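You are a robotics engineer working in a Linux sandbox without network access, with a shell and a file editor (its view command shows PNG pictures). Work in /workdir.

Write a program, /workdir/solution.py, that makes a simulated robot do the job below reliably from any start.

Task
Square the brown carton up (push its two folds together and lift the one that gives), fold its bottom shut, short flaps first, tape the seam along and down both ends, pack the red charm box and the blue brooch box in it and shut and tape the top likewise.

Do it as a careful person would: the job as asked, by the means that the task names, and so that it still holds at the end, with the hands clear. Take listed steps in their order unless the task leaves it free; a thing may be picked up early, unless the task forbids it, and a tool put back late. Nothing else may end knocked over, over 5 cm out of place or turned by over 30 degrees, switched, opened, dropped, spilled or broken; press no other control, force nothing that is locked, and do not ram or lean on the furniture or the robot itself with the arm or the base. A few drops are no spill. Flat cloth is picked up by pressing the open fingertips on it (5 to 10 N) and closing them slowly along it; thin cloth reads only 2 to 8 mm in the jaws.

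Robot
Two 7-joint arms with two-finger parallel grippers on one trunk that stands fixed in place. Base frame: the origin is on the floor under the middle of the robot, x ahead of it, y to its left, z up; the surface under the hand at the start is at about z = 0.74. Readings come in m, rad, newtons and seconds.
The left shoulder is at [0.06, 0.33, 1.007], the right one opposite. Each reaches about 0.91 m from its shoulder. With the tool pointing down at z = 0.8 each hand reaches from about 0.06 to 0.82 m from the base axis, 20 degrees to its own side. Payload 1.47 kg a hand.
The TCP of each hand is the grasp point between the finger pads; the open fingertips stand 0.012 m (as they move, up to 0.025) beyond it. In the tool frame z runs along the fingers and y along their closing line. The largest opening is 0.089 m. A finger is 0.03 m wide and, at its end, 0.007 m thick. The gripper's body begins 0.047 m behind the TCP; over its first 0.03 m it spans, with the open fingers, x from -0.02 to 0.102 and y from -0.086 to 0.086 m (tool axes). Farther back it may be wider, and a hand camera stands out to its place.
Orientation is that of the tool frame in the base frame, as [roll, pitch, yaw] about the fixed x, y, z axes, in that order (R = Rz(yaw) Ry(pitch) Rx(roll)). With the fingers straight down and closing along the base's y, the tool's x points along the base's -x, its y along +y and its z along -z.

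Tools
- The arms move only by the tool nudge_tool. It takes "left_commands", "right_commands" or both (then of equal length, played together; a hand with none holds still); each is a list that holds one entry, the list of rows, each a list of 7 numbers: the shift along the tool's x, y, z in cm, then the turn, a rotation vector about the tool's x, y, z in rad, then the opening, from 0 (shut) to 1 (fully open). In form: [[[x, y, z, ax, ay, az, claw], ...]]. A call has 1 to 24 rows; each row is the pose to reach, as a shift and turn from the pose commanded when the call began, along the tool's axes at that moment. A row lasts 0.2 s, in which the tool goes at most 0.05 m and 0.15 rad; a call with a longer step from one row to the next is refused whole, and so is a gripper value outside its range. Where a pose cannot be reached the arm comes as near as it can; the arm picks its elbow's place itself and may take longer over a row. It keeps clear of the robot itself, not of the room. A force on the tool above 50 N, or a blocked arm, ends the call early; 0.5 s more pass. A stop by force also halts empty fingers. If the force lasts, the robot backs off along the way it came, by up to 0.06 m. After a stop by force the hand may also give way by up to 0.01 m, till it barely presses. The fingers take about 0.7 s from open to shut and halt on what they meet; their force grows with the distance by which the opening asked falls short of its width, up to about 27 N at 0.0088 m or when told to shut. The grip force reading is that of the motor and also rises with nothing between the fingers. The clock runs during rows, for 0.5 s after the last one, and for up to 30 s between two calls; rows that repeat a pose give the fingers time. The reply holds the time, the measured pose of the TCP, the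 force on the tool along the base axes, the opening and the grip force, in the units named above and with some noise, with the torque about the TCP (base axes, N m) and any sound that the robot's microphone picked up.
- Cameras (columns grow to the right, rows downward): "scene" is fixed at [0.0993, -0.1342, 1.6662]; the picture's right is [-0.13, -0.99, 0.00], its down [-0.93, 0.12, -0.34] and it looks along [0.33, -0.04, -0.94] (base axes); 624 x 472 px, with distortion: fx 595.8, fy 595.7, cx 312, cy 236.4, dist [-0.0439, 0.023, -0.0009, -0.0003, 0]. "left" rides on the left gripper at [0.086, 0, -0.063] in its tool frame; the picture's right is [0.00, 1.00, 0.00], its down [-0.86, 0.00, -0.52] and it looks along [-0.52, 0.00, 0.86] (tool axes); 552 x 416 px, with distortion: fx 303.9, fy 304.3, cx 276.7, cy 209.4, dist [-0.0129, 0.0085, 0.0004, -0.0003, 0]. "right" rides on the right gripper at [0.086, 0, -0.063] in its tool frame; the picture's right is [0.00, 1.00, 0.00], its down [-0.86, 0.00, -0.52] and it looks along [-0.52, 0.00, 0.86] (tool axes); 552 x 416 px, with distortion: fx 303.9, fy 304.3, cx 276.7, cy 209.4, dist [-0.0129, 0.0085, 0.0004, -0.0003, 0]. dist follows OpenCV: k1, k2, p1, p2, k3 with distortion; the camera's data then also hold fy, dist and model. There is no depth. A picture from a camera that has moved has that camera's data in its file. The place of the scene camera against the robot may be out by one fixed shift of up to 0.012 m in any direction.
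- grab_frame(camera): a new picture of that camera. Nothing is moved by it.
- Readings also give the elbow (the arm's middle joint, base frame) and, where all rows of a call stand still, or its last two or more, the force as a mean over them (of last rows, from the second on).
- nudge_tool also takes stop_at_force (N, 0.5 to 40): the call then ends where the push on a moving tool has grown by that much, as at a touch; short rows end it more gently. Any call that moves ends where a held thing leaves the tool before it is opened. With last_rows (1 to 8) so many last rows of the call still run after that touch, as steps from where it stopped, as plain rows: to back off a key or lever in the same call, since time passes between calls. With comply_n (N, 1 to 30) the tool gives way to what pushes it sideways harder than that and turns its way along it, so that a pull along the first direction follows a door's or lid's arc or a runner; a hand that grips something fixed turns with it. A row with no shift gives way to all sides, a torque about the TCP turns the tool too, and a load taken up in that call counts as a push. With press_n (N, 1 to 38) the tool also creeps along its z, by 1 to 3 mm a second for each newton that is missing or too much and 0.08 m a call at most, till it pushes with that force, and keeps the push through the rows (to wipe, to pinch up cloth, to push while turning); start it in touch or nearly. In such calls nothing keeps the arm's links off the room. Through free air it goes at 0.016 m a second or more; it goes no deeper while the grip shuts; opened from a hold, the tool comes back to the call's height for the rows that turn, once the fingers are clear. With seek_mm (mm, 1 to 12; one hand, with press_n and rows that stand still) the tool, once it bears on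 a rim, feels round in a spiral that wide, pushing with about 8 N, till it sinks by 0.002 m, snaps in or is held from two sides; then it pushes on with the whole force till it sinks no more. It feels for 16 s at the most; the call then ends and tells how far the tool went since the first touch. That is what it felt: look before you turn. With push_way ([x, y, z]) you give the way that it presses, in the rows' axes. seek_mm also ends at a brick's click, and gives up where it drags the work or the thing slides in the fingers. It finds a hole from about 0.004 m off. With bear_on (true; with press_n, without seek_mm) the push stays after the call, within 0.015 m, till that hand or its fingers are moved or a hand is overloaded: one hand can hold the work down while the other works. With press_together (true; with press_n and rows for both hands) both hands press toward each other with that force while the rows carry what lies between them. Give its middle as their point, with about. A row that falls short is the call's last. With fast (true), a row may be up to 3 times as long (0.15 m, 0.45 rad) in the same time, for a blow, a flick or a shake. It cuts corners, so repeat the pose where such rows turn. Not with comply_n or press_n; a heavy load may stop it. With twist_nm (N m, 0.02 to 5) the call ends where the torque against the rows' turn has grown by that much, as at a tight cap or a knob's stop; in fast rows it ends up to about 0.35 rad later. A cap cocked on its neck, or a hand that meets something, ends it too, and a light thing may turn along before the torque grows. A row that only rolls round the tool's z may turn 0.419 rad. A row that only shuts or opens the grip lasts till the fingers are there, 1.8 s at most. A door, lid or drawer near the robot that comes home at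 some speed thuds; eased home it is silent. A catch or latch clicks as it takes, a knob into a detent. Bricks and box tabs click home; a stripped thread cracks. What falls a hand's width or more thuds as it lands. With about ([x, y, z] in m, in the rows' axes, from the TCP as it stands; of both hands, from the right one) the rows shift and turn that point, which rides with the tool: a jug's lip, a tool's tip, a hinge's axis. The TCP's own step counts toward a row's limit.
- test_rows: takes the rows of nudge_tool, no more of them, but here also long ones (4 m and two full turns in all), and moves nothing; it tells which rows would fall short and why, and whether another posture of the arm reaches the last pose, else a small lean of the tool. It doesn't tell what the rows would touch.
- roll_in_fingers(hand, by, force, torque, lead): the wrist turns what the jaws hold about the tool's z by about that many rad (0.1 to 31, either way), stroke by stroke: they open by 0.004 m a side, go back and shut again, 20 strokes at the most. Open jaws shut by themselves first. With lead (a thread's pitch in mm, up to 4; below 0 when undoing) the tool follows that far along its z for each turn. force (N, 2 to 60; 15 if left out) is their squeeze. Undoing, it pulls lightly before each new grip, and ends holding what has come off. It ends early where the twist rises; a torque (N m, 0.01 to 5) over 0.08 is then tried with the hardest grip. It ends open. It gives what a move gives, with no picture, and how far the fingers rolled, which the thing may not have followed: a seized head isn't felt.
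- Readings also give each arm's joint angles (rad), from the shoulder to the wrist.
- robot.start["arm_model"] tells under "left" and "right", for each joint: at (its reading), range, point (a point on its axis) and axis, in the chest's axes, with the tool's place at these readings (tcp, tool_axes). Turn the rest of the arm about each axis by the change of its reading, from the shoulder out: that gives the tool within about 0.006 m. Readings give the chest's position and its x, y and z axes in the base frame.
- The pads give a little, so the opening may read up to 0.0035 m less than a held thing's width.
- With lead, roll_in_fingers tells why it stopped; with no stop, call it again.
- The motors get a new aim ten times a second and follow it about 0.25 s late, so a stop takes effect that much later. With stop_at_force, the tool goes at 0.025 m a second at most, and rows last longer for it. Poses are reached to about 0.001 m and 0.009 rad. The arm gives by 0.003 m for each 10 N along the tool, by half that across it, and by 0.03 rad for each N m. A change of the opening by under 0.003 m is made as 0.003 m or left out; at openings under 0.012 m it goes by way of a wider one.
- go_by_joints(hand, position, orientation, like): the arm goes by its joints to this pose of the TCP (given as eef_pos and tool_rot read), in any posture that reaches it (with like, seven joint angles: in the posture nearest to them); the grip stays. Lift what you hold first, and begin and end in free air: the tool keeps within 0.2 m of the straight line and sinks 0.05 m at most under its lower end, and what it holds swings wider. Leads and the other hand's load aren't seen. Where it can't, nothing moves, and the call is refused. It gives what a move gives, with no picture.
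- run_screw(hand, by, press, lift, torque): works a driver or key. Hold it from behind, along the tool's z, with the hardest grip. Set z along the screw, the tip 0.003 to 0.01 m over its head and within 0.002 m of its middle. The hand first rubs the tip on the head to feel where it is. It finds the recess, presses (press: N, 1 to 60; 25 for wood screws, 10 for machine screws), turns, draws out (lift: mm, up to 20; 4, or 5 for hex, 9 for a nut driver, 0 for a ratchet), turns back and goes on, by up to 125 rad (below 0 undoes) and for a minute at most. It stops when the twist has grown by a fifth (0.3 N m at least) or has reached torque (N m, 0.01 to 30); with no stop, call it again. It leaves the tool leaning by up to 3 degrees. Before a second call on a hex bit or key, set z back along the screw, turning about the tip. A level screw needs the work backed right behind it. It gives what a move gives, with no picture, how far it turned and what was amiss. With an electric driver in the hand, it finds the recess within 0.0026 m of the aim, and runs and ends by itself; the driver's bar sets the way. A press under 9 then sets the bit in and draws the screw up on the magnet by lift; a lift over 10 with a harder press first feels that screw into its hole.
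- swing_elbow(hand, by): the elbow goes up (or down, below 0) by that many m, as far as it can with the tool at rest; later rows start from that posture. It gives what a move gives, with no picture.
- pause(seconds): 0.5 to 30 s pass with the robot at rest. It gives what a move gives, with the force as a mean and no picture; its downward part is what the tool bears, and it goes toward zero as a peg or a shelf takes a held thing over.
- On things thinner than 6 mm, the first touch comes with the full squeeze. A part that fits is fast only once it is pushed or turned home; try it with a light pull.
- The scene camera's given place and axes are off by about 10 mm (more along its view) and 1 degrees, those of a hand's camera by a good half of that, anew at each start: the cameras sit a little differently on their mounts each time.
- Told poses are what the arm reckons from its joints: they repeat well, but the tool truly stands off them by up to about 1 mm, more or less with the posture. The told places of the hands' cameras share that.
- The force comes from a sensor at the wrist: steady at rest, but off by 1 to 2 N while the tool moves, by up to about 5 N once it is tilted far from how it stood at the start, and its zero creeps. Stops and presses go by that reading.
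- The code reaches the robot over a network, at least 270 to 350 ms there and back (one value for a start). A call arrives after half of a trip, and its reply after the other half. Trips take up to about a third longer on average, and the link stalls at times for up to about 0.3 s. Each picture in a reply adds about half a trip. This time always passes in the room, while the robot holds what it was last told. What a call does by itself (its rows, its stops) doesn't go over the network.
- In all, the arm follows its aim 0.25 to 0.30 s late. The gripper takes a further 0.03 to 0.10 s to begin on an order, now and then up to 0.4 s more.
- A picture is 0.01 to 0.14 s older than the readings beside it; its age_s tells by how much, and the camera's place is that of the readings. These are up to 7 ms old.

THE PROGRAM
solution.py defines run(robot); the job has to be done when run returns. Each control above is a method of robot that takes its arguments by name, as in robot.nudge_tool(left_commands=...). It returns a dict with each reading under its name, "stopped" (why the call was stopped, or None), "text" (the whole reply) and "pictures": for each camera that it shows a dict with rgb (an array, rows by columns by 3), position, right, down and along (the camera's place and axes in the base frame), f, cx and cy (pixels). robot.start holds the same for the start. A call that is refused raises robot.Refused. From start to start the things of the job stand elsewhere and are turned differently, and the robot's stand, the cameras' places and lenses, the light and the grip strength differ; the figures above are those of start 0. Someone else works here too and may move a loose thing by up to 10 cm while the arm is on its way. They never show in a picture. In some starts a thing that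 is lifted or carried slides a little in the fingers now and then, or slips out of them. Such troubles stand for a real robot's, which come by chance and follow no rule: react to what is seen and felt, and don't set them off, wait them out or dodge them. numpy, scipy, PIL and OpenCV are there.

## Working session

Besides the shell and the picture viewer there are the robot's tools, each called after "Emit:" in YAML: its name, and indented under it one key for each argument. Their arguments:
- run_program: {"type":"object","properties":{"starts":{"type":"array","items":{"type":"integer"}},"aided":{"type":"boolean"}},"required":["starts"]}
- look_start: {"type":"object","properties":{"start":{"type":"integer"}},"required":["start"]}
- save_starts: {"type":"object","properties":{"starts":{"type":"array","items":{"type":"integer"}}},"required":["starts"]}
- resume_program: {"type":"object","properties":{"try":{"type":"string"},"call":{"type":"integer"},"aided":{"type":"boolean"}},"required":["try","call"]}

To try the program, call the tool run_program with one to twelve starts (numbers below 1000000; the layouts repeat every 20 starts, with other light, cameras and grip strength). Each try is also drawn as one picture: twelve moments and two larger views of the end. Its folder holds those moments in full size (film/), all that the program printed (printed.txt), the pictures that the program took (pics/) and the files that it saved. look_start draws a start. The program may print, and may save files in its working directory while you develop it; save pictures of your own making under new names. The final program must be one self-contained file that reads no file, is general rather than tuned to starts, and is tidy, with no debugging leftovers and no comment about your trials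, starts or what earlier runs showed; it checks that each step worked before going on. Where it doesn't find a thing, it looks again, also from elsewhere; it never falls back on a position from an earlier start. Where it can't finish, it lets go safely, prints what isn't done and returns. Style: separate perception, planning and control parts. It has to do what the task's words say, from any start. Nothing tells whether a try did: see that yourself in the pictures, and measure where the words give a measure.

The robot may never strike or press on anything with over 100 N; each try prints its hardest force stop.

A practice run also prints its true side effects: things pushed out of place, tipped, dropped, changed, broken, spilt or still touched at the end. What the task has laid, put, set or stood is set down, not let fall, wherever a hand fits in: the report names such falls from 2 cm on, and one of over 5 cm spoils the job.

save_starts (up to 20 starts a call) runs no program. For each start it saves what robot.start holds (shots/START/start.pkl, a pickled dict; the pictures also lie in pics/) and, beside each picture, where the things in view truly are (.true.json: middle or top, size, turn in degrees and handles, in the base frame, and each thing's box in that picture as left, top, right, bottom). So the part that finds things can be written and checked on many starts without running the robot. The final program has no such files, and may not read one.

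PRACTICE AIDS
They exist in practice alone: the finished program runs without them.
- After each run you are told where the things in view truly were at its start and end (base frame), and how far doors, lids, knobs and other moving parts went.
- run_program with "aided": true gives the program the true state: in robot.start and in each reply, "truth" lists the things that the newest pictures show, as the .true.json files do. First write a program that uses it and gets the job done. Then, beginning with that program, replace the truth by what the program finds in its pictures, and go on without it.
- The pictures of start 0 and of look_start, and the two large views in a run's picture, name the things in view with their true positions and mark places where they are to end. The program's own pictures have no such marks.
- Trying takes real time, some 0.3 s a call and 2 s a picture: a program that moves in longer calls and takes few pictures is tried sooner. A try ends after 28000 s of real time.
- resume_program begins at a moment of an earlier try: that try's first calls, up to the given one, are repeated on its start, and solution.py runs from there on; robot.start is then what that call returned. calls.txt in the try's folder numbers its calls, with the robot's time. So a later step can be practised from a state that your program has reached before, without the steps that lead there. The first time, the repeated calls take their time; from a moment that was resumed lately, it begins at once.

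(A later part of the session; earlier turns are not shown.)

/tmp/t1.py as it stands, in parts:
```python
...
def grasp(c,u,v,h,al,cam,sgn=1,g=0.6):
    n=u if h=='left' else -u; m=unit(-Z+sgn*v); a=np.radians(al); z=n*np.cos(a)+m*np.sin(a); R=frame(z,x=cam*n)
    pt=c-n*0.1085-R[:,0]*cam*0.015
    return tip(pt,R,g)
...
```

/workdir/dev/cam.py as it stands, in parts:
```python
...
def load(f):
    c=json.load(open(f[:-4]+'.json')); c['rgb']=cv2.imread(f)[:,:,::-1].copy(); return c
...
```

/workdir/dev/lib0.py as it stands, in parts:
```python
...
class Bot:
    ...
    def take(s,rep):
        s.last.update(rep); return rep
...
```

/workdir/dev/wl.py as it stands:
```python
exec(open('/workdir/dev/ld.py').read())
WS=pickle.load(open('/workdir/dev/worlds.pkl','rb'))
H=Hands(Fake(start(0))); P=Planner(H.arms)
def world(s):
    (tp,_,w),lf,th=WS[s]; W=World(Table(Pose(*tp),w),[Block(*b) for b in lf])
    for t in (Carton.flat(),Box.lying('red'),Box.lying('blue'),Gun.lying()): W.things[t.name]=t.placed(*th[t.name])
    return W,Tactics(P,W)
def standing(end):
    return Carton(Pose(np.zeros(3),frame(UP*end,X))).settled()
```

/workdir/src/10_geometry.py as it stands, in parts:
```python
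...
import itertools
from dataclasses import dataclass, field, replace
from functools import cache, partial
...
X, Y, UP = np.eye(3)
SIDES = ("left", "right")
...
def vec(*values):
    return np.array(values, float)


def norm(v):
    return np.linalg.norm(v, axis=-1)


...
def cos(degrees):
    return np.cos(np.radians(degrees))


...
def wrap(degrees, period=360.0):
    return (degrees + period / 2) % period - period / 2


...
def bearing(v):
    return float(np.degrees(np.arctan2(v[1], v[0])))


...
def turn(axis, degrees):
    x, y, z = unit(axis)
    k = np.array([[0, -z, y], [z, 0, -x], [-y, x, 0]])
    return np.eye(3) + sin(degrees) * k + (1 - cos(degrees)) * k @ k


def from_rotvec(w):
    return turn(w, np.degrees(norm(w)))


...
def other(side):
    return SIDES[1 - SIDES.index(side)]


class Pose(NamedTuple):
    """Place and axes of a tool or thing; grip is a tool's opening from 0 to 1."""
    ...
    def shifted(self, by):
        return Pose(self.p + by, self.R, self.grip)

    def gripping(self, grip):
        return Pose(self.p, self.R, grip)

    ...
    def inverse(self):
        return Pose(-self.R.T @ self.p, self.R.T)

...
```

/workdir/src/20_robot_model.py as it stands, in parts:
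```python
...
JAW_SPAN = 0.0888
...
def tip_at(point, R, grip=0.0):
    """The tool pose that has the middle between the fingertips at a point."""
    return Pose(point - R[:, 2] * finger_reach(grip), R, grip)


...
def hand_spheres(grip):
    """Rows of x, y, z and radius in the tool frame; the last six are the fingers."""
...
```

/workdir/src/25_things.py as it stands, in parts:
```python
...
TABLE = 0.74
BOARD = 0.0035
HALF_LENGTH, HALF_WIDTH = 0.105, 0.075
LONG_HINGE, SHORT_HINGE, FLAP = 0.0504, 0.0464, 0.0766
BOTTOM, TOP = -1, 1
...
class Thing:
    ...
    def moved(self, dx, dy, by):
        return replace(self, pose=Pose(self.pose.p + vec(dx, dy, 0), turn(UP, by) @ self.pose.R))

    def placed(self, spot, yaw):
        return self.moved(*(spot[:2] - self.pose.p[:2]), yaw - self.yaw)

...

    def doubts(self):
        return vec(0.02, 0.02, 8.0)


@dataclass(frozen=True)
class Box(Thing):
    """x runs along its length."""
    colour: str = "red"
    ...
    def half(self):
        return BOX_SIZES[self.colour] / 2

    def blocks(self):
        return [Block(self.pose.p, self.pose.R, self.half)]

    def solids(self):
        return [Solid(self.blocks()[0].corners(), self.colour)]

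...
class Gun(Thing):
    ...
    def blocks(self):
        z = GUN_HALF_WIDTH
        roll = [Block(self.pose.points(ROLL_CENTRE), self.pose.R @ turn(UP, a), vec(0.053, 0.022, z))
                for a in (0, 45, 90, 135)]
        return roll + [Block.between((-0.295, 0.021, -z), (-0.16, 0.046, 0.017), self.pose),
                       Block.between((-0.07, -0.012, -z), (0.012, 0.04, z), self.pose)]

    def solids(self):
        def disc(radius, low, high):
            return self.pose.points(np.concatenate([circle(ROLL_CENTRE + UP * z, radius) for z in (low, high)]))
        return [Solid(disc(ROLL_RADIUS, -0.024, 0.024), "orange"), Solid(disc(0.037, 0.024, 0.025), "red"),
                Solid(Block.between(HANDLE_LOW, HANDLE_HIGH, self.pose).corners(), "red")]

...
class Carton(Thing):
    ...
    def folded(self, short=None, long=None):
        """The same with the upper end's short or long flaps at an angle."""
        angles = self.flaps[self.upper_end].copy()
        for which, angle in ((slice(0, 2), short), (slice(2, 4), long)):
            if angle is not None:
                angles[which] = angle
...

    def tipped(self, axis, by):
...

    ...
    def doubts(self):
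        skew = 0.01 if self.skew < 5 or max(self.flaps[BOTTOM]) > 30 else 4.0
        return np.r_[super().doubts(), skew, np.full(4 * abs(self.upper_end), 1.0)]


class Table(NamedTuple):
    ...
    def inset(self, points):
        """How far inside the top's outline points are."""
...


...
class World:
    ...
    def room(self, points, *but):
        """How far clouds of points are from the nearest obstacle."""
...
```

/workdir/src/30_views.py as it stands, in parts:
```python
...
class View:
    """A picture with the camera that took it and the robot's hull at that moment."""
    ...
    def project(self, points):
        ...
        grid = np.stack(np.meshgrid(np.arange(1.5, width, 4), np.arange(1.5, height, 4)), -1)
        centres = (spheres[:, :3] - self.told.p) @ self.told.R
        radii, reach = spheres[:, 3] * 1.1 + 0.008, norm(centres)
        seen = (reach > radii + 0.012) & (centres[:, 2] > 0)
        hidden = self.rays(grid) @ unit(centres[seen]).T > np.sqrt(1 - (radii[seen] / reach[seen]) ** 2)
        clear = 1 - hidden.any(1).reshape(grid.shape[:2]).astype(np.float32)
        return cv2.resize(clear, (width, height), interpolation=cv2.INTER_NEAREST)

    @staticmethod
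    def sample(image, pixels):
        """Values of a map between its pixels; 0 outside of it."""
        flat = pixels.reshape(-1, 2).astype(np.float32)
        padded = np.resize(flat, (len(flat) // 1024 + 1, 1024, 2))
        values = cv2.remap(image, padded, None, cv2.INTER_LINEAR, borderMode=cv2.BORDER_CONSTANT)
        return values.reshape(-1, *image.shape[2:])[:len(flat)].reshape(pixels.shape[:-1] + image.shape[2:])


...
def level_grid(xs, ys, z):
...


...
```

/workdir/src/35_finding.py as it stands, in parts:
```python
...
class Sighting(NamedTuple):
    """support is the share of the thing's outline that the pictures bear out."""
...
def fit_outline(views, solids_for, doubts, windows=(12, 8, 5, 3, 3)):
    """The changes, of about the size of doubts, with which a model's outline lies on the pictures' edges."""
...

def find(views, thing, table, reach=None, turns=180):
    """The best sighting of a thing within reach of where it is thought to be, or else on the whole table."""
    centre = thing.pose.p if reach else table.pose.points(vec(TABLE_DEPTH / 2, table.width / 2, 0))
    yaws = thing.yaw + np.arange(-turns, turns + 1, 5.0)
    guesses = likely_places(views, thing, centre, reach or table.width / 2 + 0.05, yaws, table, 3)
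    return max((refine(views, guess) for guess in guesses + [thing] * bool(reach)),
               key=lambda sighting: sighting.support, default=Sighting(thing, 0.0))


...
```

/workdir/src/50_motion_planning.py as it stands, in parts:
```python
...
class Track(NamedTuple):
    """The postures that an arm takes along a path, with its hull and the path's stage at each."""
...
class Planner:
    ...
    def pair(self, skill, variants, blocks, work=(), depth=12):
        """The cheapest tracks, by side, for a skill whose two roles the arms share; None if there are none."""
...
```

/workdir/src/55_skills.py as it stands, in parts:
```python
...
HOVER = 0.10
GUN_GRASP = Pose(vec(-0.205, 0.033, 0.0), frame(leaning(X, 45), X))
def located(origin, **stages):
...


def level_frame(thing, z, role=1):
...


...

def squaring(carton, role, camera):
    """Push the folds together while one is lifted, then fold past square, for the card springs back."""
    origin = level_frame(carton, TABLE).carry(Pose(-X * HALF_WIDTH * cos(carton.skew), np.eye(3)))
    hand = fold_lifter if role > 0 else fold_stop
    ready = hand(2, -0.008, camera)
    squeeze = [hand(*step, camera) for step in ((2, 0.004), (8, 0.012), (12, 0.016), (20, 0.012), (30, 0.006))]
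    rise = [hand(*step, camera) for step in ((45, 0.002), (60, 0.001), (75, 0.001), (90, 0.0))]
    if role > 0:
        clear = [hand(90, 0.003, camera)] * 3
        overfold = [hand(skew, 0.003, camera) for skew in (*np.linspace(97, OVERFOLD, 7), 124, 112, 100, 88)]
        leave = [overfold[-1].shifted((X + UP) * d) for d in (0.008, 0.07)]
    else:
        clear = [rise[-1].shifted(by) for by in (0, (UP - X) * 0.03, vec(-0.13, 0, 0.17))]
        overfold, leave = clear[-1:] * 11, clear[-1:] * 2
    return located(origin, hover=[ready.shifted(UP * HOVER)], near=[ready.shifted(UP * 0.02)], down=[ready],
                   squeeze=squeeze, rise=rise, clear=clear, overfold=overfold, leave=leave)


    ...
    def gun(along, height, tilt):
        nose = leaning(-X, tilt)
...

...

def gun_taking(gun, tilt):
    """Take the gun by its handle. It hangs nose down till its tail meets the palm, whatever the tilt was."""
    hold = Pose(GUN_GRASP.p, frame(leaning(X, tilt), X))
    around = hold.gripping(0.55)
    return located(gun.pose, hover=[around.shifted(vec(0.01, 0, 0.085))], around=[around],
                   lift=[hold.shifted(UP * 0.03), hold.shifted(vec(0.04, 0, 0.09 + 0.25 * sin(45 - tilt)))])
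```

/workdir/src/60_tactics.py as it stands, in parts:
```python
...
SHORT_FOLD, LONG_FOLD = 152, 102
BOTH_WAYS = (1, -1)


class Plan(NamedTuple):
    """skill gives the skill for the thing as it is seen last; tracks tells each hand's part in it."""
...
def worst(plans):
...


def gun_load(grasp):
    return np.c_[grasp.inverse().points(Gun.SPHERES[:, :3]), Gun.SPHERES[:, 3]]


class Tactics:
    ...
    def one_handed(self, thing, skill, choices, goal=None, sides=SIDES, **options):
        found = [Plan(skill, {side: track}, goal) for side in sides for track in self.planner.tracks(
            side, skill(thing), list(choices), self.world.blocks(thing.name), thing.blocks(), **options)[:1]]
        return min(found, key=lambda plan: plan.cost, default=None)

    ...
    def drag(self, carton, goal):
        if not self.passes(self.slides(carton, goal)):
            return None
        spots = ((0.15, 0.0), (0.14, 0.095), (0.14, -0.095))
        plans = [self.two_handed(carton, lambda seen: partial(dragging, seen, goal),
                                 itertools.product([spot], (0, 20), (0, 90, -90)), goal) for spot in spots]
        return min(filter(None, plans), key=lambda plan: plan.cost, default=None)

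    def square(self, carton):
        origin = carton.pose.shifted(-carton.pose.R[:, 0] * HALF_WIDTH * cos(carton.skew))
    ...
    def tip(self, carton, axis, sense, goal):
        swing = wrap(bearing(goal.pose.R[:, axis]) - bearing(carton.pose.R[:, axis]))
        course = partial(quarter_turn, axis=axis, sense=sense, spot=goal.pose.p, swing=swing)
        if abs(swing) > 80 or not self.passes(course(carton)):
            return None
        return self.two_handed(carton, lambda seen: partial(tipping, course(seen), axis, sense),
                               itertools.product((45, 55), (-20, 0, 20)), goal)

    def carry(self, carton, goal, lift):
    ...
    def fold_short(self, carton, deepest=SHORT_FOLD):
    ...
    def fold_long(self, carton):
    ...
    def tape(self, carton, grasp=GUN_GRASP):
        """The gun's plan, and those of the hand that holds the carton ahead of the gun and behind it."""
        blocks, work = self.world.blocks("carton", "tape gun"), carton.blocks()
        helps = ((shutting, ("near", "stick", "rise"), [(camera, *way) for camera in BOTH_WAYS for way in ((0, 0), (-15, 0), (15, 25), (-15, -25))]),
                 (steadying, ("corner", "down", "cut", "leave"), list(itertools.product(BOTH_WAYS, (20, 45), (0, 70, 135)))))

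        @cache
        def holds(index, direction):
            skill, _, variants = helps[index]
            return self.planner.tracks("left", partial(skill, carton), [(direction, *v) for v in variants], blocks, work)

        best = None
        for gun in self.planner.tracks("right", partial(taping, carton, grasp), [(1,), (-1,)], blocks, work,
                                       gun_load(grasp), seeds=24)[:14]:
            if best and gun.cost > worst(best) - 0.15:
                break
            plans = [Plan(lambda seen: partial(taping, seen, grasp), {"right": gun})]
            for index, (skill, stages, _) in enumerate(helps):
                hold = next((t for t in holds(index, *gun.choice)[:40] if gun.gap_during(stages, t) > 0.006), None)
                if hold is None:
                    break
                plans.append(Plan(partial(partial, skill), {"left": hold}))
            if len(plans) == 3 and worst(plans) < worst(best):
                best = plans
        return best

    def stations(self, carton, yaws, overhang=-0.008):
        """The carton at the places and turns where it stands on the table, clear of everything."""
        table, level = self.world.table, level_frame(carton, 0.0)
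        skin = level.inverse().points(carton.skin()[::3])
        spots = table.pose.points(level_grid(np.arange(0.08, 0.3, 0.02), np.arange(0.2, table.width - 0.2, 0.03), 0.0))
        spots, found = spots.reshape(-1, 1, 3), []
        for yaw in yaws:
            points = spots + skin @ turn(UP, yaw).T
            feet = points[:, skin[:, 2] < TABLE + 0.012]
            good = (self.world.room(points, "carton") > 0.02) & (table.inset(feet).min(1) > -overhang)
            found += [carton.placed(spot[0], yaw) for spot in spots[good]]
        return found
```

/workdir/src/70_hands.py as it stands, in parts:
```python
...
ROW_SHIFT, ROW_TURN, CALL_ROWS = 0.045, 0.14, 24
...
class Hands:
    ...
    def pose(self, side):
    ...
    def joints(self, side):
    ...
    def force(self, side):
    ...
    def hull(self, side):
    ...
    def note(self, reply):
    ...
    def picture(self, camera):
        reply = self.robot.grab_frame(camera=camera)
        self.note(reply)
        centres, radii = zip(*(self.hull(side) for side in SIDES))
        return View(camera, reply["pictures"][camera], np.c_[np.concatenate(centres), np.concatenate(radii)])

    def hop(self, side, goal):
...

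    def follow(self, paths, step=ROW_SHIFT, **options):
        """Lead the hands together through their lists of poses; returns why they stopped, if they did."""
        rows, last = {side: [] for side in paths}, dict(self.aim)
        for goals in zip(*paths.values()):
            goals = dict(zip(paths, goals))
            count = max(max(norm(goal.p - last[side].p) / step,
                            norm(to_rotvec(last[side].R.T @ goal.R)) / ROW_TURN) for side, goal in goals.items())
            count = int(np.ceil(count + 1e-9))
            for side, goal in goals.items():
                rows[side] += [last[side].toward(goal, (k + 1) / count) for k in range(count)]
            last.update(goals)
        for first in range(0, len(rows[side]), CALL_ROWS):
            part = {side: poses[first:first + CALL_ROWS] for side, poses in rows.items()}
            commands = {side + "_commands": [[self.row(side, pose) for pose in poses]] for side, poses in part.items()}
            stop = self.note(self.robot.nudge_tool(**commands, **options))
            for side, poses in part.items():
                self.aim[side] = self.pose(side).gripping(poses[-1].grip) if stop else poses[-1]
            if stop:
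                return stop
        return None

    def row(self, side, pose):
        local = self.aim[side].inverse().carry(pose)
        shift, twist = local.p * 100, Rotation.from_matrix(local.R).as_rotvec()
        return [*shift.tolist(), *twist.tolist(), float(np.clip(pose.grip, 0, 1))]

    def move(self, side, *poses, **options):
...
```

```bash
cd /workdir; python3 - <<'E'
f='src/30_views.py'; s=open(f).read()
s=s.replace('''    @staticmethod
    def sample(''','''    def without(self, blocks):
        """The same view, blind where the blocks may hide something."""
        view = copy(self)
        view.clear = self.clear.copy()
        for block in blocks:
            corners = block._replace(half=block.half + 0.004).corners()
            points = np.concatenate([corners + (corner - corners) * t for corner in corners for t in (0, 0.25, 0.5)])
            points = points[(points - self.pose.p) @ self.pose.R[:, 2] > 0.005]
            if len(points) > 2:
                cv2.fillConvexPoly(view.clear, cv2.convexHull(np.int32(self.project(points))), 0.0)
        return view

    @staticmethod
    def sample(''')
open(f,'w').write(s)
f='src/10_geometry.py'; s=open(f).read()
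s=s.replace("from dataclasses","from copy import copy\nfrom dataclasses")
open(f,'w').write(s)

f='src/25_things.py'; s=open(f).read()
s=s.replace("np.full(4 * abs(self.upper_end), 1.0)]","np.full(4 * abs(self.upper_end), 4.0)]")
s=s.replace('''    def doubts(self):
        return vec(0.02, 0.02, 8.0)
''','''    def doubts(self):
        return vec(0.02, 0.02, 8.0)

    def distance(self, other):
        """How far apart two places of the thing are, with a turn counted at an arm of 0.15 m."""
        return norm(self.pose.p[:2] - other.pose.p[:2]) + 0.15 * np.radians(abs(wrap(self.yaw - other.yaw)))
''')
open(f,'w').write(s)

f='src/35_finding.py'; s=open(f).read()
s=s.replace('''def find(views''','''def refine_held(views, thing):
    """A thing in the jaws may have slid and turned between the pads, which lie across its y."""
    def slid(x):
        return replace(thing, pose=thing.pose.carry(pivot.carry(Pose(x[:3], from_rotvec(x[3:]))).carry(pivot.inverse())))

    pivot = Pose(GUN_GRASP.p * isinstance(thing, Gun), np.eye(3))
    change, support = fit_outline(views, lambda x: slid(x).solids(), vec(0.01, 0.0007, 0.004, 0.008, 0.1, 0.008),
                                  (40, 24, 12, 8, 5, 5))
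    return Sighting(slid(change), support)


def in_sight(views, thing):
    """The share of a thing's top that the best of the views shows."""
    points = np.concatenate([block.corners() for block in thing.blocks()])
    return max(view.sample(view.clear, view.project(points)).mean() for view in views)


def find(views''')
open(f,'w').write(s)

f='src/55_skills.py'; s=open(f).read()
a=s.index("def gun_taking")
s=s[:a]+'''def gun_handling(gun, grasp):
    """Take the gun by its handle. Its nose would droop, but the tilted hand's palm props its tail."""
    around = grasp.gripping(0.55)
    return located(gun.pose, hover=[around.shifted(vec(0.01, 0, 0.085))], around=[around],
                   lift=[grasp.shifted(UP * 0.03), grasp.shifted(vec(0.04, 0, 0.09))])


class Berth(NamedTuple):
    """A box's place in the carton, and how the hand holds it so as to fit in there too."""
    along: float
    across: float
    yaw: float
    roll: float
    pitch: float
    offset: float


BERTHS = {"red": Berth(0.036, -0.010, 39, -8, -24, 0.027), "blue": Berth(-0.047, 0.018, 33, 12, 7, -0.019)}


def box_grasp(box):
    berth, grip = BERTHS[box.colour], 2 * box.half[1] / JAW_SPAN
    R = turn(Y, berth.pitch) @ np.diag([1.0, -1.0, -1.0])
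    return tip_at(vec(berth.offset, 0, box.half[2] - 0.014), R, grip).gripping(grip - 0.004 / JAW_SPAN)


def box_taking(box, end):
    hold = box_grasp(box)
    around = hold.gripping(1.0)
    return located(level_frame(box, box.pose.p[2], end), hover=[around.shifted(UP * 0.08)], around=[around],
                   lift=[hold.shifted(UP * 0.02), hold.shifted(UP * 0.09)])


def packing(carton, box, grasp, end, mirror):
    """Lower a box to its berth, or to the berth's mirror image, and let go of it."""
    berth = BERTHS[box.colour]
    R = turn(UP, berth.yaw * mirror) @ turn(X, berth.roll * mirror)
    floor = carton.pose.p[2] - SHORT_HINGE + BOARD
    hold = Pose(vec(berth.along, berth.across * mirror, np.abs(R[2]) @ box.half), R).carry(grasp)
    free = hold.gripping((2 * box.half[1] + 0.006) / JAW_SPAN)
    return located(level_frame(carton, floor, end), hover=[hold.shifted(UP * 0.195)], inside=[hold.shifted(UP * 0.012)],
                   down=[hold], release=[free], leave=[free.shifted(UP * 0.195)])
'''
a=s.index("def squaring"); b=s.index("    if role > 0:\n        clear")
s=s[:a]+'''def squaring(carton, role, camera):
    """Push the folds together while one is lifted, then fold past square, for the card springs back."""
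    origin = level_frame(carton, TABLE).carry(Pose(-X * HALF_WIDTH * cos(carton.skew), np.eye(3)))
    hand = fold_lifter if role > 0 else fold_stop
    steps = ((2, 0.004), (8, 0.012), (12, 0.016), (20, 0.012), (30, 0.006), (45, 0.002), (60, 0.001), (75, 0.001))
    ready = hand(np.clip(carton.skew, 2, 80), -0.008, camera)
    near = ready.shifted(-ready.R[:, 2] * np.interp(carton.skew, (2, 30), (0.02, 0.05)))
    rise = [hand(skew, press, camera) for skew, press in steps if skew > carton.skew - 3] + [hand(90, 0.0, camera)]
'''+s[b:]
s=s.replace('''hover=[ready.shifted(UP * HOVER)], near=[ready.shifted(UP * 0.02)], down=[ready],
                   squeeze=squeeze, rise=rise,''','''hover=[near.shifted(UP * 0.08)], near=[near], down=[ready], rise=rise,
                  ''')
open(f,'w').write(s)

f='src/70_hands.py'; s=open(f).read()
s=s.replace('''        centres, radii = zip(*(self.hull(side) for side in SIDES))
        return View(camera, reply["pictures"][camera], np.c_[np.concatenate(centres), np.concatenate(radii)])
''','''        return self.view(camera, reply["pictures"][camera])

    def view(self, camera, picture):
        hulls = [self.arms[side].hull(self.joints(side), hand_spheres(self.pose(side).grip)) for side in SIDES]
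        return View(camera, picture, np.concatenate([np.c_[centres, radii] for centres, radii in hulls]))
''')
a=s.index("        for first in range(0, len(rows[side])"); b=s.index("    def row(")
s=s[:a]+'''        while rows[side]:
            part = {side: poses[:CALL_ROWS] for side, poses in rows.items()}
            commands = {side + "_commands": [[self.row(side, pose) for pose in poses]] for side, poses in part.items()}
            stop = self.note(self.robot.nudge_tool(**commands, **options))
            for side, poses in part.items():
                drifted = stop or "press_n" in options
                self.aim[side] = self.pose(side).gripping(poses[-1].grip) if drifted else poses[-1]
            if stop and "held thing" in stop and not any(len(self.load[side]) for side in paths) and patience:
                done = int(np.argmin(sum(norm(np.array([pose.p for pose in poses]) - self.aim[side].p)
                                         for side, poses in part.items())))
                return self.follow({side: poses[done:] for side, poses in rows.items()}, step, patience - 1, **options)
            if stop:
                return stop
            rows = {side: poses[CALL_ROWS:] for side, poses in rows.items()}
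        return None

'''+s[b:]
s=s.replace('''def follow(self, paths, step=ROW_SHIFT, **options):
        """Lead the hands together through their lists of poses; returns why they stopped, if they did."""''','''def follow(self, paths, step=ROW_SHIFT, patience=3, **options):
        """Lead the hands together through their lists of poses; returns why they stopped, if they did.

        Card that springs off a pad is reported as a held thing lost; hands with no load go on after that.
        """''')
s=s.rstrip()+'''

    def bear(self, ways, force, unloaded, give):
        """Shift the hands, each along its way, till they push with a force; give is in metres a newton."""
        for tries_left in range(4, -1, -1):
            missing = force + np.mean([(self.force(side) - unloaded[side]) @ way for side, way in ways.items()])
            if abs(missing) < 0.2 * force or not tries_left:
                return force - missing
            by = np.clip(missing * give, -0.004, 0.004)
            self.follow({side: [self.aim[side].shifted(way * by)] for side, way in ways.items()})


'''
open(f,'w').write(s)

f='src/60_tactics.py'; s=open(f).read()
s=s.replace('("near", "stick", "rise")','("hover", "near", "stick", "rise")')
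a=s.index("    def stations(")
s=s[:a]+'''    def take_gun(self, gun, grasp=GUN_GRASP):
        return self.one_handed(gun, lambda seen: partial(gun_handling, seen), [(grasp,)], sides=["right"], seeds=60)

    def take_box(self, box):
        return self.one_handed(box, lambda seen: partial(box_taking, seen), [(1,), (-1,)], seeds=8)

    def pack(self, carton, box, grasp, side, ways):
        return self.one_handed(carton, lambda seen: partial(packing, seen, box, grasp), ways, sides=[side], seeds=8)

    def packing_way(self, carton, boxes):
        """The plan for the worse of the boxes, in the way round that suits both best."""
        takes = [self.take_box(box) for box in boxes]
        if None in takes:
            return None
        ways = [[self.pack(carton, box, box_grasp(box), *take.tracks, [way]) for box, take in zip(boxes, takes)]
                for way in itertools.product(BOTH_WAYS, BOTH_WAYS)]
        best = min(ways, key=worst)
        return None if None in best else max(best, key=lambda plan: plan.cost)

    def stations(self, carton, yaws, overhang=-0.008):
        """The carton at the places and turns where it stands on the table, clear of everything."""
        table, level = self.world.table, level_frame(carton, 0.0)
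        skin = level.inverse().points(carton.skin()[::2])
        spots = table.pose.points(level_grid(np.arange(0.08, 0.3, 0.02), np.arange(0.2, table.width - 0.2, 0.03), 0.0))
        spots, found = spots.reshape(-1, 1, 3), []
        for yaw in yaws:
            points = spots + skin @ turn(UP, yaw).T
            feet = points[:, skin[:, 2] < TABLE + 0.012]
            good = (self.world.room(points, "carton") > 0.02) & (table.inset(feet).min(1) > -overhang)
            found += [carton.placed(spot[0], yaw) for spot in spots[good]]
        return found

    def best_move(self, carton, stations, need, move, enough=8):
        """The plan that brings the carton to a station where what it needs next is easiest done.

        need gives the plans for that at a station. Stations are tried at random, then round the best one.
        """
        rated = {}

        def rate(index):
            cost = worst(need(stations[index]))
            plan = cost < np.inf and move(stations[index])
            effort = max(plan.cost, 0.6) + carton.distance(stations[index]) if plan else np.inf
            rated[index] = cost + 0.5 * effort, plan

        def ranked():
            return sorted((index for index in rated if rated[index][1]), key=lambda index: rated[index][0])

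        def with_errors(index):
            errors = ((0.006, 0.005, 2.5), (-0.006, 0.005, -2.5), (0.0, -0.007, 0.0))
            return rated[index][0] + np.mean([min(3.0, worst(need(stations[index].moved(*e)))) for e in errors])

        for index in self.planner.random.permutation(len(stations)):
            rate(index)
            if len(ranked()) >= enough:
                break
        if not ranked():
            return None
        best = stations[ranked()[0]]
        for index in sorted(set(range(len(stations))) - set(rated), key=lambda i: best.distance(stations[i]))[:2 * enough]:
            rate(index)
        return rated[min(ranked()[:4], key=with_errors)][1]

    def drag_to_square(self, carton):
        stations = self.stations(carton, np.arange(-130, -49, 10) + 180 * (carton.yaw > 45 or carton.yaw < -160), 0.03)
        return self.best_move(carton, stations, lambda there: [self.square(there)], partial(self.drag, carton))

    def carry_for(self, carton, need, lift):
        stations = self.stations(carton, carton.yaw + np.arange(-120, 121, 8))
        return self.best_move(carton, stations, need, lambda there: self.carry(carton, there, lift))

    def tips(self, carton, end):
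        """The quarter turns that bring an end nearer to being up: axis, sense and the carton after it."""
        turns = [(axis, sense, carton.tipped(carton.pose.R[:, axis], 90 * sense))
                 for axis in (0, 1) for sense in BOTH_WAYS if abs(carton.pose.R[2, axis]) < 0.5]
        return [turned for turned in turns if turned[2].upper_end * end > carton.upper_end * end]

    def tip_toward(self, carton, end, need):
        """A quarter turn toward having an end up, or else a swing on the table that makes one possible."""
        def onward(there):
            if there.upper_end == end:
                return need(there)
            return [cheapest(self.tip(there, *turned) for turned in self.tips(there, end))]

        def swings(axis):
            return np.arange(-30, 31, 10) - wrap(bearing(carton.pose.R[:, axis]) + 90, 180)

        def search(axis, sense, tipped):
            if abs(swings(axis).mean()) > 62 or not self.planner.pair(
                    partial(tipping, [carton] * 2, axis, sense), list(PINCHES), self.world.blocks("carton")):
                return None
            return self.best_move(carton, self.stations(tipped, tipped.yaw + swings(axis)), onward,
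                                  partial(self.tip, carton, axis, sense), 5)

        return (cheapest(search(*turned) for turned in self.tips(carton, end))
                or cheapest(search(axis, 0, carton) for axis in {turned[0] for turned in self.tips(carton, end)}))


'''
s=s.replace('''def gun_load''','''def cheapest(plans):
    return min(filter(None, plans), key=lambda plan: plan.cost, default=None)


def gun_load''')
s=s.replace("        return min(found, key=lambda plan: plan.cost, default=None)","        return cheapest(found)")
s=s.replace("        return min(filter(None, plans), key=lambda plan: plan.cost, default=None)\n\n    def square","        return cheapest(plans)\n\n    def square")
s=s.replace('''axis, sense),
                               itertools.product((45, 55), (-20, 0, 20)), goal)''','''axis, sense), PINCHES, goal)''')
s=s.replace("BOTH_WAYS = (1, -1)","BOTH_WAYS = (1, -1)\nPINCHES = tuple(itertools.product((45, 55), (-20, 0, 20)))")
open(f,'w').write(s)
E
cat > dev/t_plan.py <<'E'
exec(open('/workdir/dev/wl.py').read())
def d(p,t0): return '%.2f@(%.2f %.2f %d)%ds'%(p.cost,*p.goal.pose.p[:2],p.goal.yaw,time.time()-t0) if p else 'NONE'
def one(s):
    W,T=world(s); c=W.things['carton']; o=['%d'%s]
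    def go(tag,f):
        nonlocal c
        t0=time.time(); p=f(); o.append(tag+' '+d(p,t0))
        if not p: raise Setback
        c=W.things['carton']=p.goal
    tapeneed=lambda x:(lambda t:t and t+[T.fold_long(x)])(T.tape(x.folded(84,47)))
    try:
        if worst([T.square(c)])>0.9: go('drag',lambda:T.drag_to_square(c))
        go('sq',lambda:T.square(c))
        while c.upper_end!=BOTTOM: go('tip',lambda:T.tip_toward(c,BOTTOM,lambda x:[T.fold_short(x)]))
        o.append('short %.2f'%worst([T.fold_short(c)])); c=c.folded(84)
        go('carry',lambda:T.carry_for(c,tapeneed,0.02)); o.append('tape %.2f'%worst(tapeneed(c))); c=c.folded(90,90)
        for _ in range(4):
            if c.upper_end!=TOP: go('tip',lambda:T.tip_toward(c,TOP,lambda x:[Plan(None,{0:Track(0,0,0,0,0,0.3)})]))
        bx=[W.things['red box'],W.things['blue box']]
        pk=lambda x:(lambda f:[f,f and T.packing_way(x,bx)])(T.fold_short(x))
        go('carry',lambda:T.carry_for(c,pk,0.02)); o.append('pack %s'%[round(float(p.cost),2) for p in pk(c)]); del W.things['red box'],W.things['blue box']; c=c.folded(84)
        go('carry',lambda:T.carry_for(c,tapeneed,0.005)); o.append('tape %.2f'%worst(tapeneed(c)))
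    except Setback: pass
    print(' | '.join(o),flush=True)
for s in sys.argv[1:]: one(int(s))
E
export OMP_NUM_THREADS=1 OPENBLAS_NUM_THREADS=1; (timeout 560 python3 dev/t_plan.py 0 1 4 > /tmp/o1 2>&1 & timeout 560 python3 dev/t_plan.py 6 2 3 > /tmp/o2 2>&1; wait); cat /tmp/o1 /tmp/o2
```

```text
(no output)
```

```bash
cd /workdir && wc -l src/*.py && cat src/10_geometry.py src/20_robot_model.py
```

```text
  148 src/10_geometry.py
  127 src/20_robot_model.py
  268 src/25_things.py
  171 src/30_views.py
  213 src/35_finding.py
  163 src/50_motion_planning.py
  207 src/55_skills.py
  222 src/60_tactics.py
  131 src/70_hands.py
 1650 total
"""Square up a flat carton, close and tape its bottom, pack two boxes in it, close and tape its top.

Parts: geometry and models, perception, planning, control, and the job that ties them together.
Lengths are in metres, forces in newtons, joint angles in radians and all other angles in degrees.
"""
import itertools
from copy import copy
from dataclasses import dataclass, field, replace
from functools import cache, partial
from typing import Callable, NamedTuple

import cv2
import numpy as np
from scipy.optimize import least_squares
from scipy.spatial import cKDTree
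from scipy.spatial.transform import Rotation

# ======================================================================================
# Geometry
# ======================================================================================

X, Y, UP = np.eye(3)
SIDES = ("left", "right")


class Setback(Exception):
    """A step could not be planned or did not work."""


def vec(*values):
    return np.array(values, float)


def norm(v):
    return np.linalg.norm(v, axis=-1)


def unit(v):
    v = np.asarray(v, float)
    return v / np.maximum(norm(v), 1e-12)[..., None]


def cos(degrees):
    return np.cos(np.radians(degrees))


def sin(degrees):
    return np.sin(np.radians(degrees))


def wrap(degrees, period=360.0):
    return (degrees + period / 2) % period - period / 2


def heading(yaw):
    return vec(cos(yaw), sin(yaw), 0.0)


def bearing(v):
    return float(np.degrees(np.arctan2(v[1], v[0])))


def at_height(point, z):
    return vec(point[0], point[1], z)


def turn(axis, degrees):
    x, y, z = unit(axis)
    k = np.array([[0, -z, y], [z, 0, -x], [-y, x, 0]])
    return np.eye(3) + sin(degrees) * k + (1 - cos(degrees)) * k @ k


def from_rotvec(w):
    return turn(w, np.degrees(norm(w)))


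def to_rotvec(R):
    """Rotation vectors of rotation matrices that turn by less than half a turn."""
    s = 0.5 * np.stack([R[..., 2, 1] - R[..., 1, 2], R[..., 0, 2] - R[..., 2, 0],
                        R[..., 1, 0] - R[..., 0, 1]], -1)
    return unit(s) * np.arctan2(norm(s), (np.trace(R, axis1=-2, axis2=-1) - 1) / 2)[..., None]


def frame(z, x):
    """Right-handed axes with the given z and an x as near as can be to the given one."""
    z = unit(z)
    x = unit(x - z * (x @ z))
    return np.column_stack([x, np.cross(z, x), z])


def leaning(toward, degrees):
    """The downward direction, swung by an angle toward a level direction."""
    return -UP * cos(degrees) + toward * sin(degrees)


def other(side):
    return SIDES[1 - SIDES.index(side)]


class Pose(NamedTuple):
    """Place and axes of a tool or thing; grip is a tool's opening from 0 to 1."""
    p: np.ndarray
    R: np.ndarray
    grip: float = 0.0

    def shifted(self, by):
        return Pose(self.p + by, self.R, self.grip)

    def gripping(self, grip):
        return Pose(self.p, self.R, grip)

    def toward(self, goal, t):
        R = self.R @ from_rotvec(to_rotvec(self.R.T @ goal.R) * t)
        return Pose(self.p + (goal.p - self.p) * t, R, self.grip + (goal.grip - self.grip) * t)

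    def carry(self, local):
        """A pose given in this frame, in the base frame."""
        return Pose(self.p + self.R @ local.p, self.R @ local.R, local.grip)

    def inverse(self):
        return Pose(-self.R.T @ self.p, self.R.T)

    def points(self, local):
        return self.p + local @ self.R.T


CUBE = np.array(list(itertools.product((-1.0, 1.0), repeat=3)))


class Block(NamedTuple):
    """An oriented box."""
    centre: np.ndarray
    axes: np.ndarray
    half: np.ndarray

    @classmethod
    def between(cls, low, high, pose=Pose(np.zeros(3), np.eye(3))):
        low, high = np.asarray(low, float), np.asarray(high, float)
        return cls(pose.points((low + high) / 2), pose.R, (high - low) / 2)

    def corners(self):
        return self.centre + (CUBE * self.half) @ self.axes.T

    def distance(self, points):
        d = np.abs((points - self.centre) @ self.axes) - self.half
        return norm(np.maximum(d, 0)) + np.minimum(d.max(-1), 0)


# ======================================================================================
# Model of the robot
# ======================================================================================

JAW_SPAN = 0.0888
FINGER_HALF_WIDTH = 0.015
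FINGER_THICKNESS = 0.007
CAMERA_MOUNT = Pose(vec(0.086, 0.0, -0.063), frame(vec(-0.516, 0.0, 0.8566), vec(0.0, 1.0, 0.0)))


def finger_reach(grip):
    """How far the fingertips stand beyond the TCP."""
    return np.sqrt(0.055 ** 2 - (0.0445 * grip - 0.009) ** 2) - 0.030


def tip_at(point, R, grip=0.0):
    """The tool pose that has the middle between the fingertips at a point."""
    return Pose(point - R[:, 2] * finger_reach(grip), R, grip)


def touching(point, normal, R, grip=0.0):
    """The tool pose whose fingertips just touch a surface, given its outward normal."""
    half = vec(FINGER_HALF_WIDTH, FINGER_THICKNESS + grip * JAW_SPAN / 2)
    return tip_at(point + normal * (half @ np.abs(normal @ R[:, :2])), R, grip)


def hand_spheres(grip):
    """Rows of x, y, z and radius in the tool frame; the last six are the fingers."""
    jaw, tip = grip * JAW_SPAN / 2, finger_reach(grip) - 0.007
    knuckle = np.interp(grip, (0.0, 0.62, 1.0), (0.038, 0.062, 0.073))
    rows = [(0, 0, -0.195, 0.044), (0, 0, -0.152, 0.048), (-0.042, 0, -0.107, 0.030),
            (0.090, 0, -0.083, 0.026), (0.055, 0, -0.110, 0.016)]
    for s in (-1, 1):
        rows += [(0, s * 0.020, -0.115, 0.037), (0, s * 0.025, -0.073, 0.033), (0, s * knuckle, -0.057, 0.016)]
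    for s in (-1, 1):
        rows += [(0, s * (jaw + 0.006), tip - 0.030, 0.016),
                 (0.009, s * (jaw + 0.002), tip, 0.007), (-0.009, s * (jaw + 0.002), tip, 0.007)]
    return np.array(rows)


class Arm:
    """Kinematics and a hull of spheres for one arm; all methods work on batches of postures."""

    REST = vec(0.0, 0.0, 0.0, 2.0, 0.0, 1.0, 0.0)
    SPREAD = vec(0.8, 0.55, 0.7, 0.65, 1.1, 0.8, 0.0)
    # Spheres round the links: joint, shifts along two joints' axes (mirrored for the right arm), radius.
    LINKS = ((1, 1, 0.020, 0, 0.000, 0.065), (1, 1, 0.000, 0, 0.180, 0.070), (1, 1, -0.060, 2, 0.000, 0.060),
             (1, 1, -0.060, 2, -0.090, 0.055), (1, 1, -0.020, 2, -0.170, 0.058), (1, 1, 0.000, 2, -0.240, 0.055),
             (3, 3, 0.040, 4, 0.000, 0.060), (3, 3, -0.040, 4, 0.000, 0.060), (4, 4, 0.290, 5, 0.000, 0.062),
             (4, 4, 0.230, 5, 0.000, 0.055), (4, 4, 0.170, 5, 0.015, 0.055), (4, 4, 0.110, 5, 0.070, 0.040),
             (4, 4, 0.050, 5, 0.080, 0.040), (4, 4, 0.000, 5, 0.045, 0.050), (4, 4, 0.000, 5, -0.020, 0.050),
             (6, 6, 0.090, 5, 0.000, 0.055))
    TRUNK, WRIST = 5, 13

    def __init__(self, model, chest):
        self.zero = np.array(model["at"], float)
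        self.limits = np.array(model["range"], float)
        self.pivots = chest.points(np.array(model["point"], float))
        self.axes = unit(np.array(model["axis"], float) @ chest.R.T)
        tool_axes = Rotation.from_matrix(np.array(model["tool_axes"]).T).as_matrix()
        self.tool = chest.carry(Pose(np.array(model["tcp"], float), tool_axes))
        self.skews = np.array([np.cross(np.eye(3), a) for a in self.axes])
        self.shoulder = self.pivots[1]
        self.mirror = np.sign(self.shoulder[1])
        self.link_mix = np.zeros((len(self.LINKS), 14))
        for mix, (joint, first, along_first, second, along_second, _) in zip(self.link_mix, self.LINKS):
            mix[[joint, 7 + first, 7 + second]] = 1, along_first * self.mirror, along_second * self.mirror
        self.link_radii = np.array([link[-1] for link in self.LINKS])
        self.roll_sign = np.sign(self.axes[6] @ self.tool.R[:, 2])
        samples = self.within_limits(self.REST + self.SPREAD * np.random.default_rng(0).normal(size=(40000, 7)))
        p, R, _, _ = self.forward(samples)
        self.samples, self.sample_axes, self.index = samples, R, cKDTree(self.signature(p, R))

    @staticmethod
    def signature(p, R):
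        return np.concatenate([p - 0.2 * R[..., 2], 0.2 * R[..., 2]], -1)

    def within_limits(self, q):
        return np.clip(q, self.limits[:, 0] + 0.04, self.limits[:, 1] - 0.04)

    def leeway(self, q):
        """Distance from the nearest joint limit."""
        return np.minimum(q - self.limits[:, 0], self.limits[:, 1] - q).min(-1)

    def forward(self, q):
        """TCP, tool axes, joint points and joint axes."""
        R, t, points, axes = np.eye(3), np.zeros(q.shape[:-1] + (3,)), [], []
        s, c = np.sin(q - self.zero)[..., None, None], 1 - np.cos(q - self.zero)[..., None, None]
        for i, k in enumerate(self.skews):
            points.append(R @ self.pivots[i] + t)
            R = R @ (np.eye(3) + s[..., i, :, :] * k + c[..., i, :, :] * (k @ k))
            axes.append(R @ self.axes[i])
            t = points[-1] - R @ self.pivots[i]
        return R @ self.tool.p + t, R @ self.tool.R, np.stack(points, -2), np.stack(axes, -2)

    def pose(self, q, grip=0.0):
        return Pose(*self.forward(q)[:2], grip)

    def seeds(self, p, R, count):
        """For each tool pose, some postures that nearly reach it."""
        nearest = self.index.query(self.signature(p, R), count)[1].reshape(len(p), count)
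        q, wanted = self.samples[nearest], R[:, None, :, 0]
        x, y = self.sample_axes[nearest][..., 0], self.sample_axes[nearest][..., 1]
        q[..., 6] = self.roll_sign * np.arctan2((wanted * y).sum(-1), (wanted * x).sum(-1))
        return self.within_limits(q)

    def solve(self, p, R, q, steps, relax=0.0):
        """Least-motion inverse kinematics from q; returns the postures and what they miss by."""
        for step in range(steps + 1):
            tcp, axes, points, spins = self.forward(q)
            error = np.concatenate([p - tcp, 0.3 * to_rotvec(R @ axes.swapaxes(-1, -2))], -1)
            if step == steps:
                return q, norm(error)
            Jt = np.concatenate([np.cross(spins, tcp[..., None, :] - points), 0.3 * spins], -1)
            J = Jt.swapaxes(-1, -2)
            drift = ((self.REST - q) * relax * (step < steps - 3))[..., None]
            change = (drift + Jt @ np.linalg.solve(J @ Jt + 1e-4 * np.eye(6), error[..., None] - J @ drift))[..., 0]
            q = self.within_limits(q + change / np.maximum(1, np.abs(change).max(-1, keepdims=True) / 0.5))

    def hull(self, q, hand):
        """Centres and radii of the spheres round the links and, given in the tool frame, the hand."""
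        tcp, R, points, axes = self.forward(q)
        links = self.link_mix @ np.concatenate([points, axes], -2)
        tool = tcp[..., None, :] + hand[..., :3] @ R.swapaxes(-1, -2)
        return np.concatenate([links, tool], -2), np.r_[self.link_radii, hand.reshape(-1, *hand.shape[-2:])[0, :, 3]]
```

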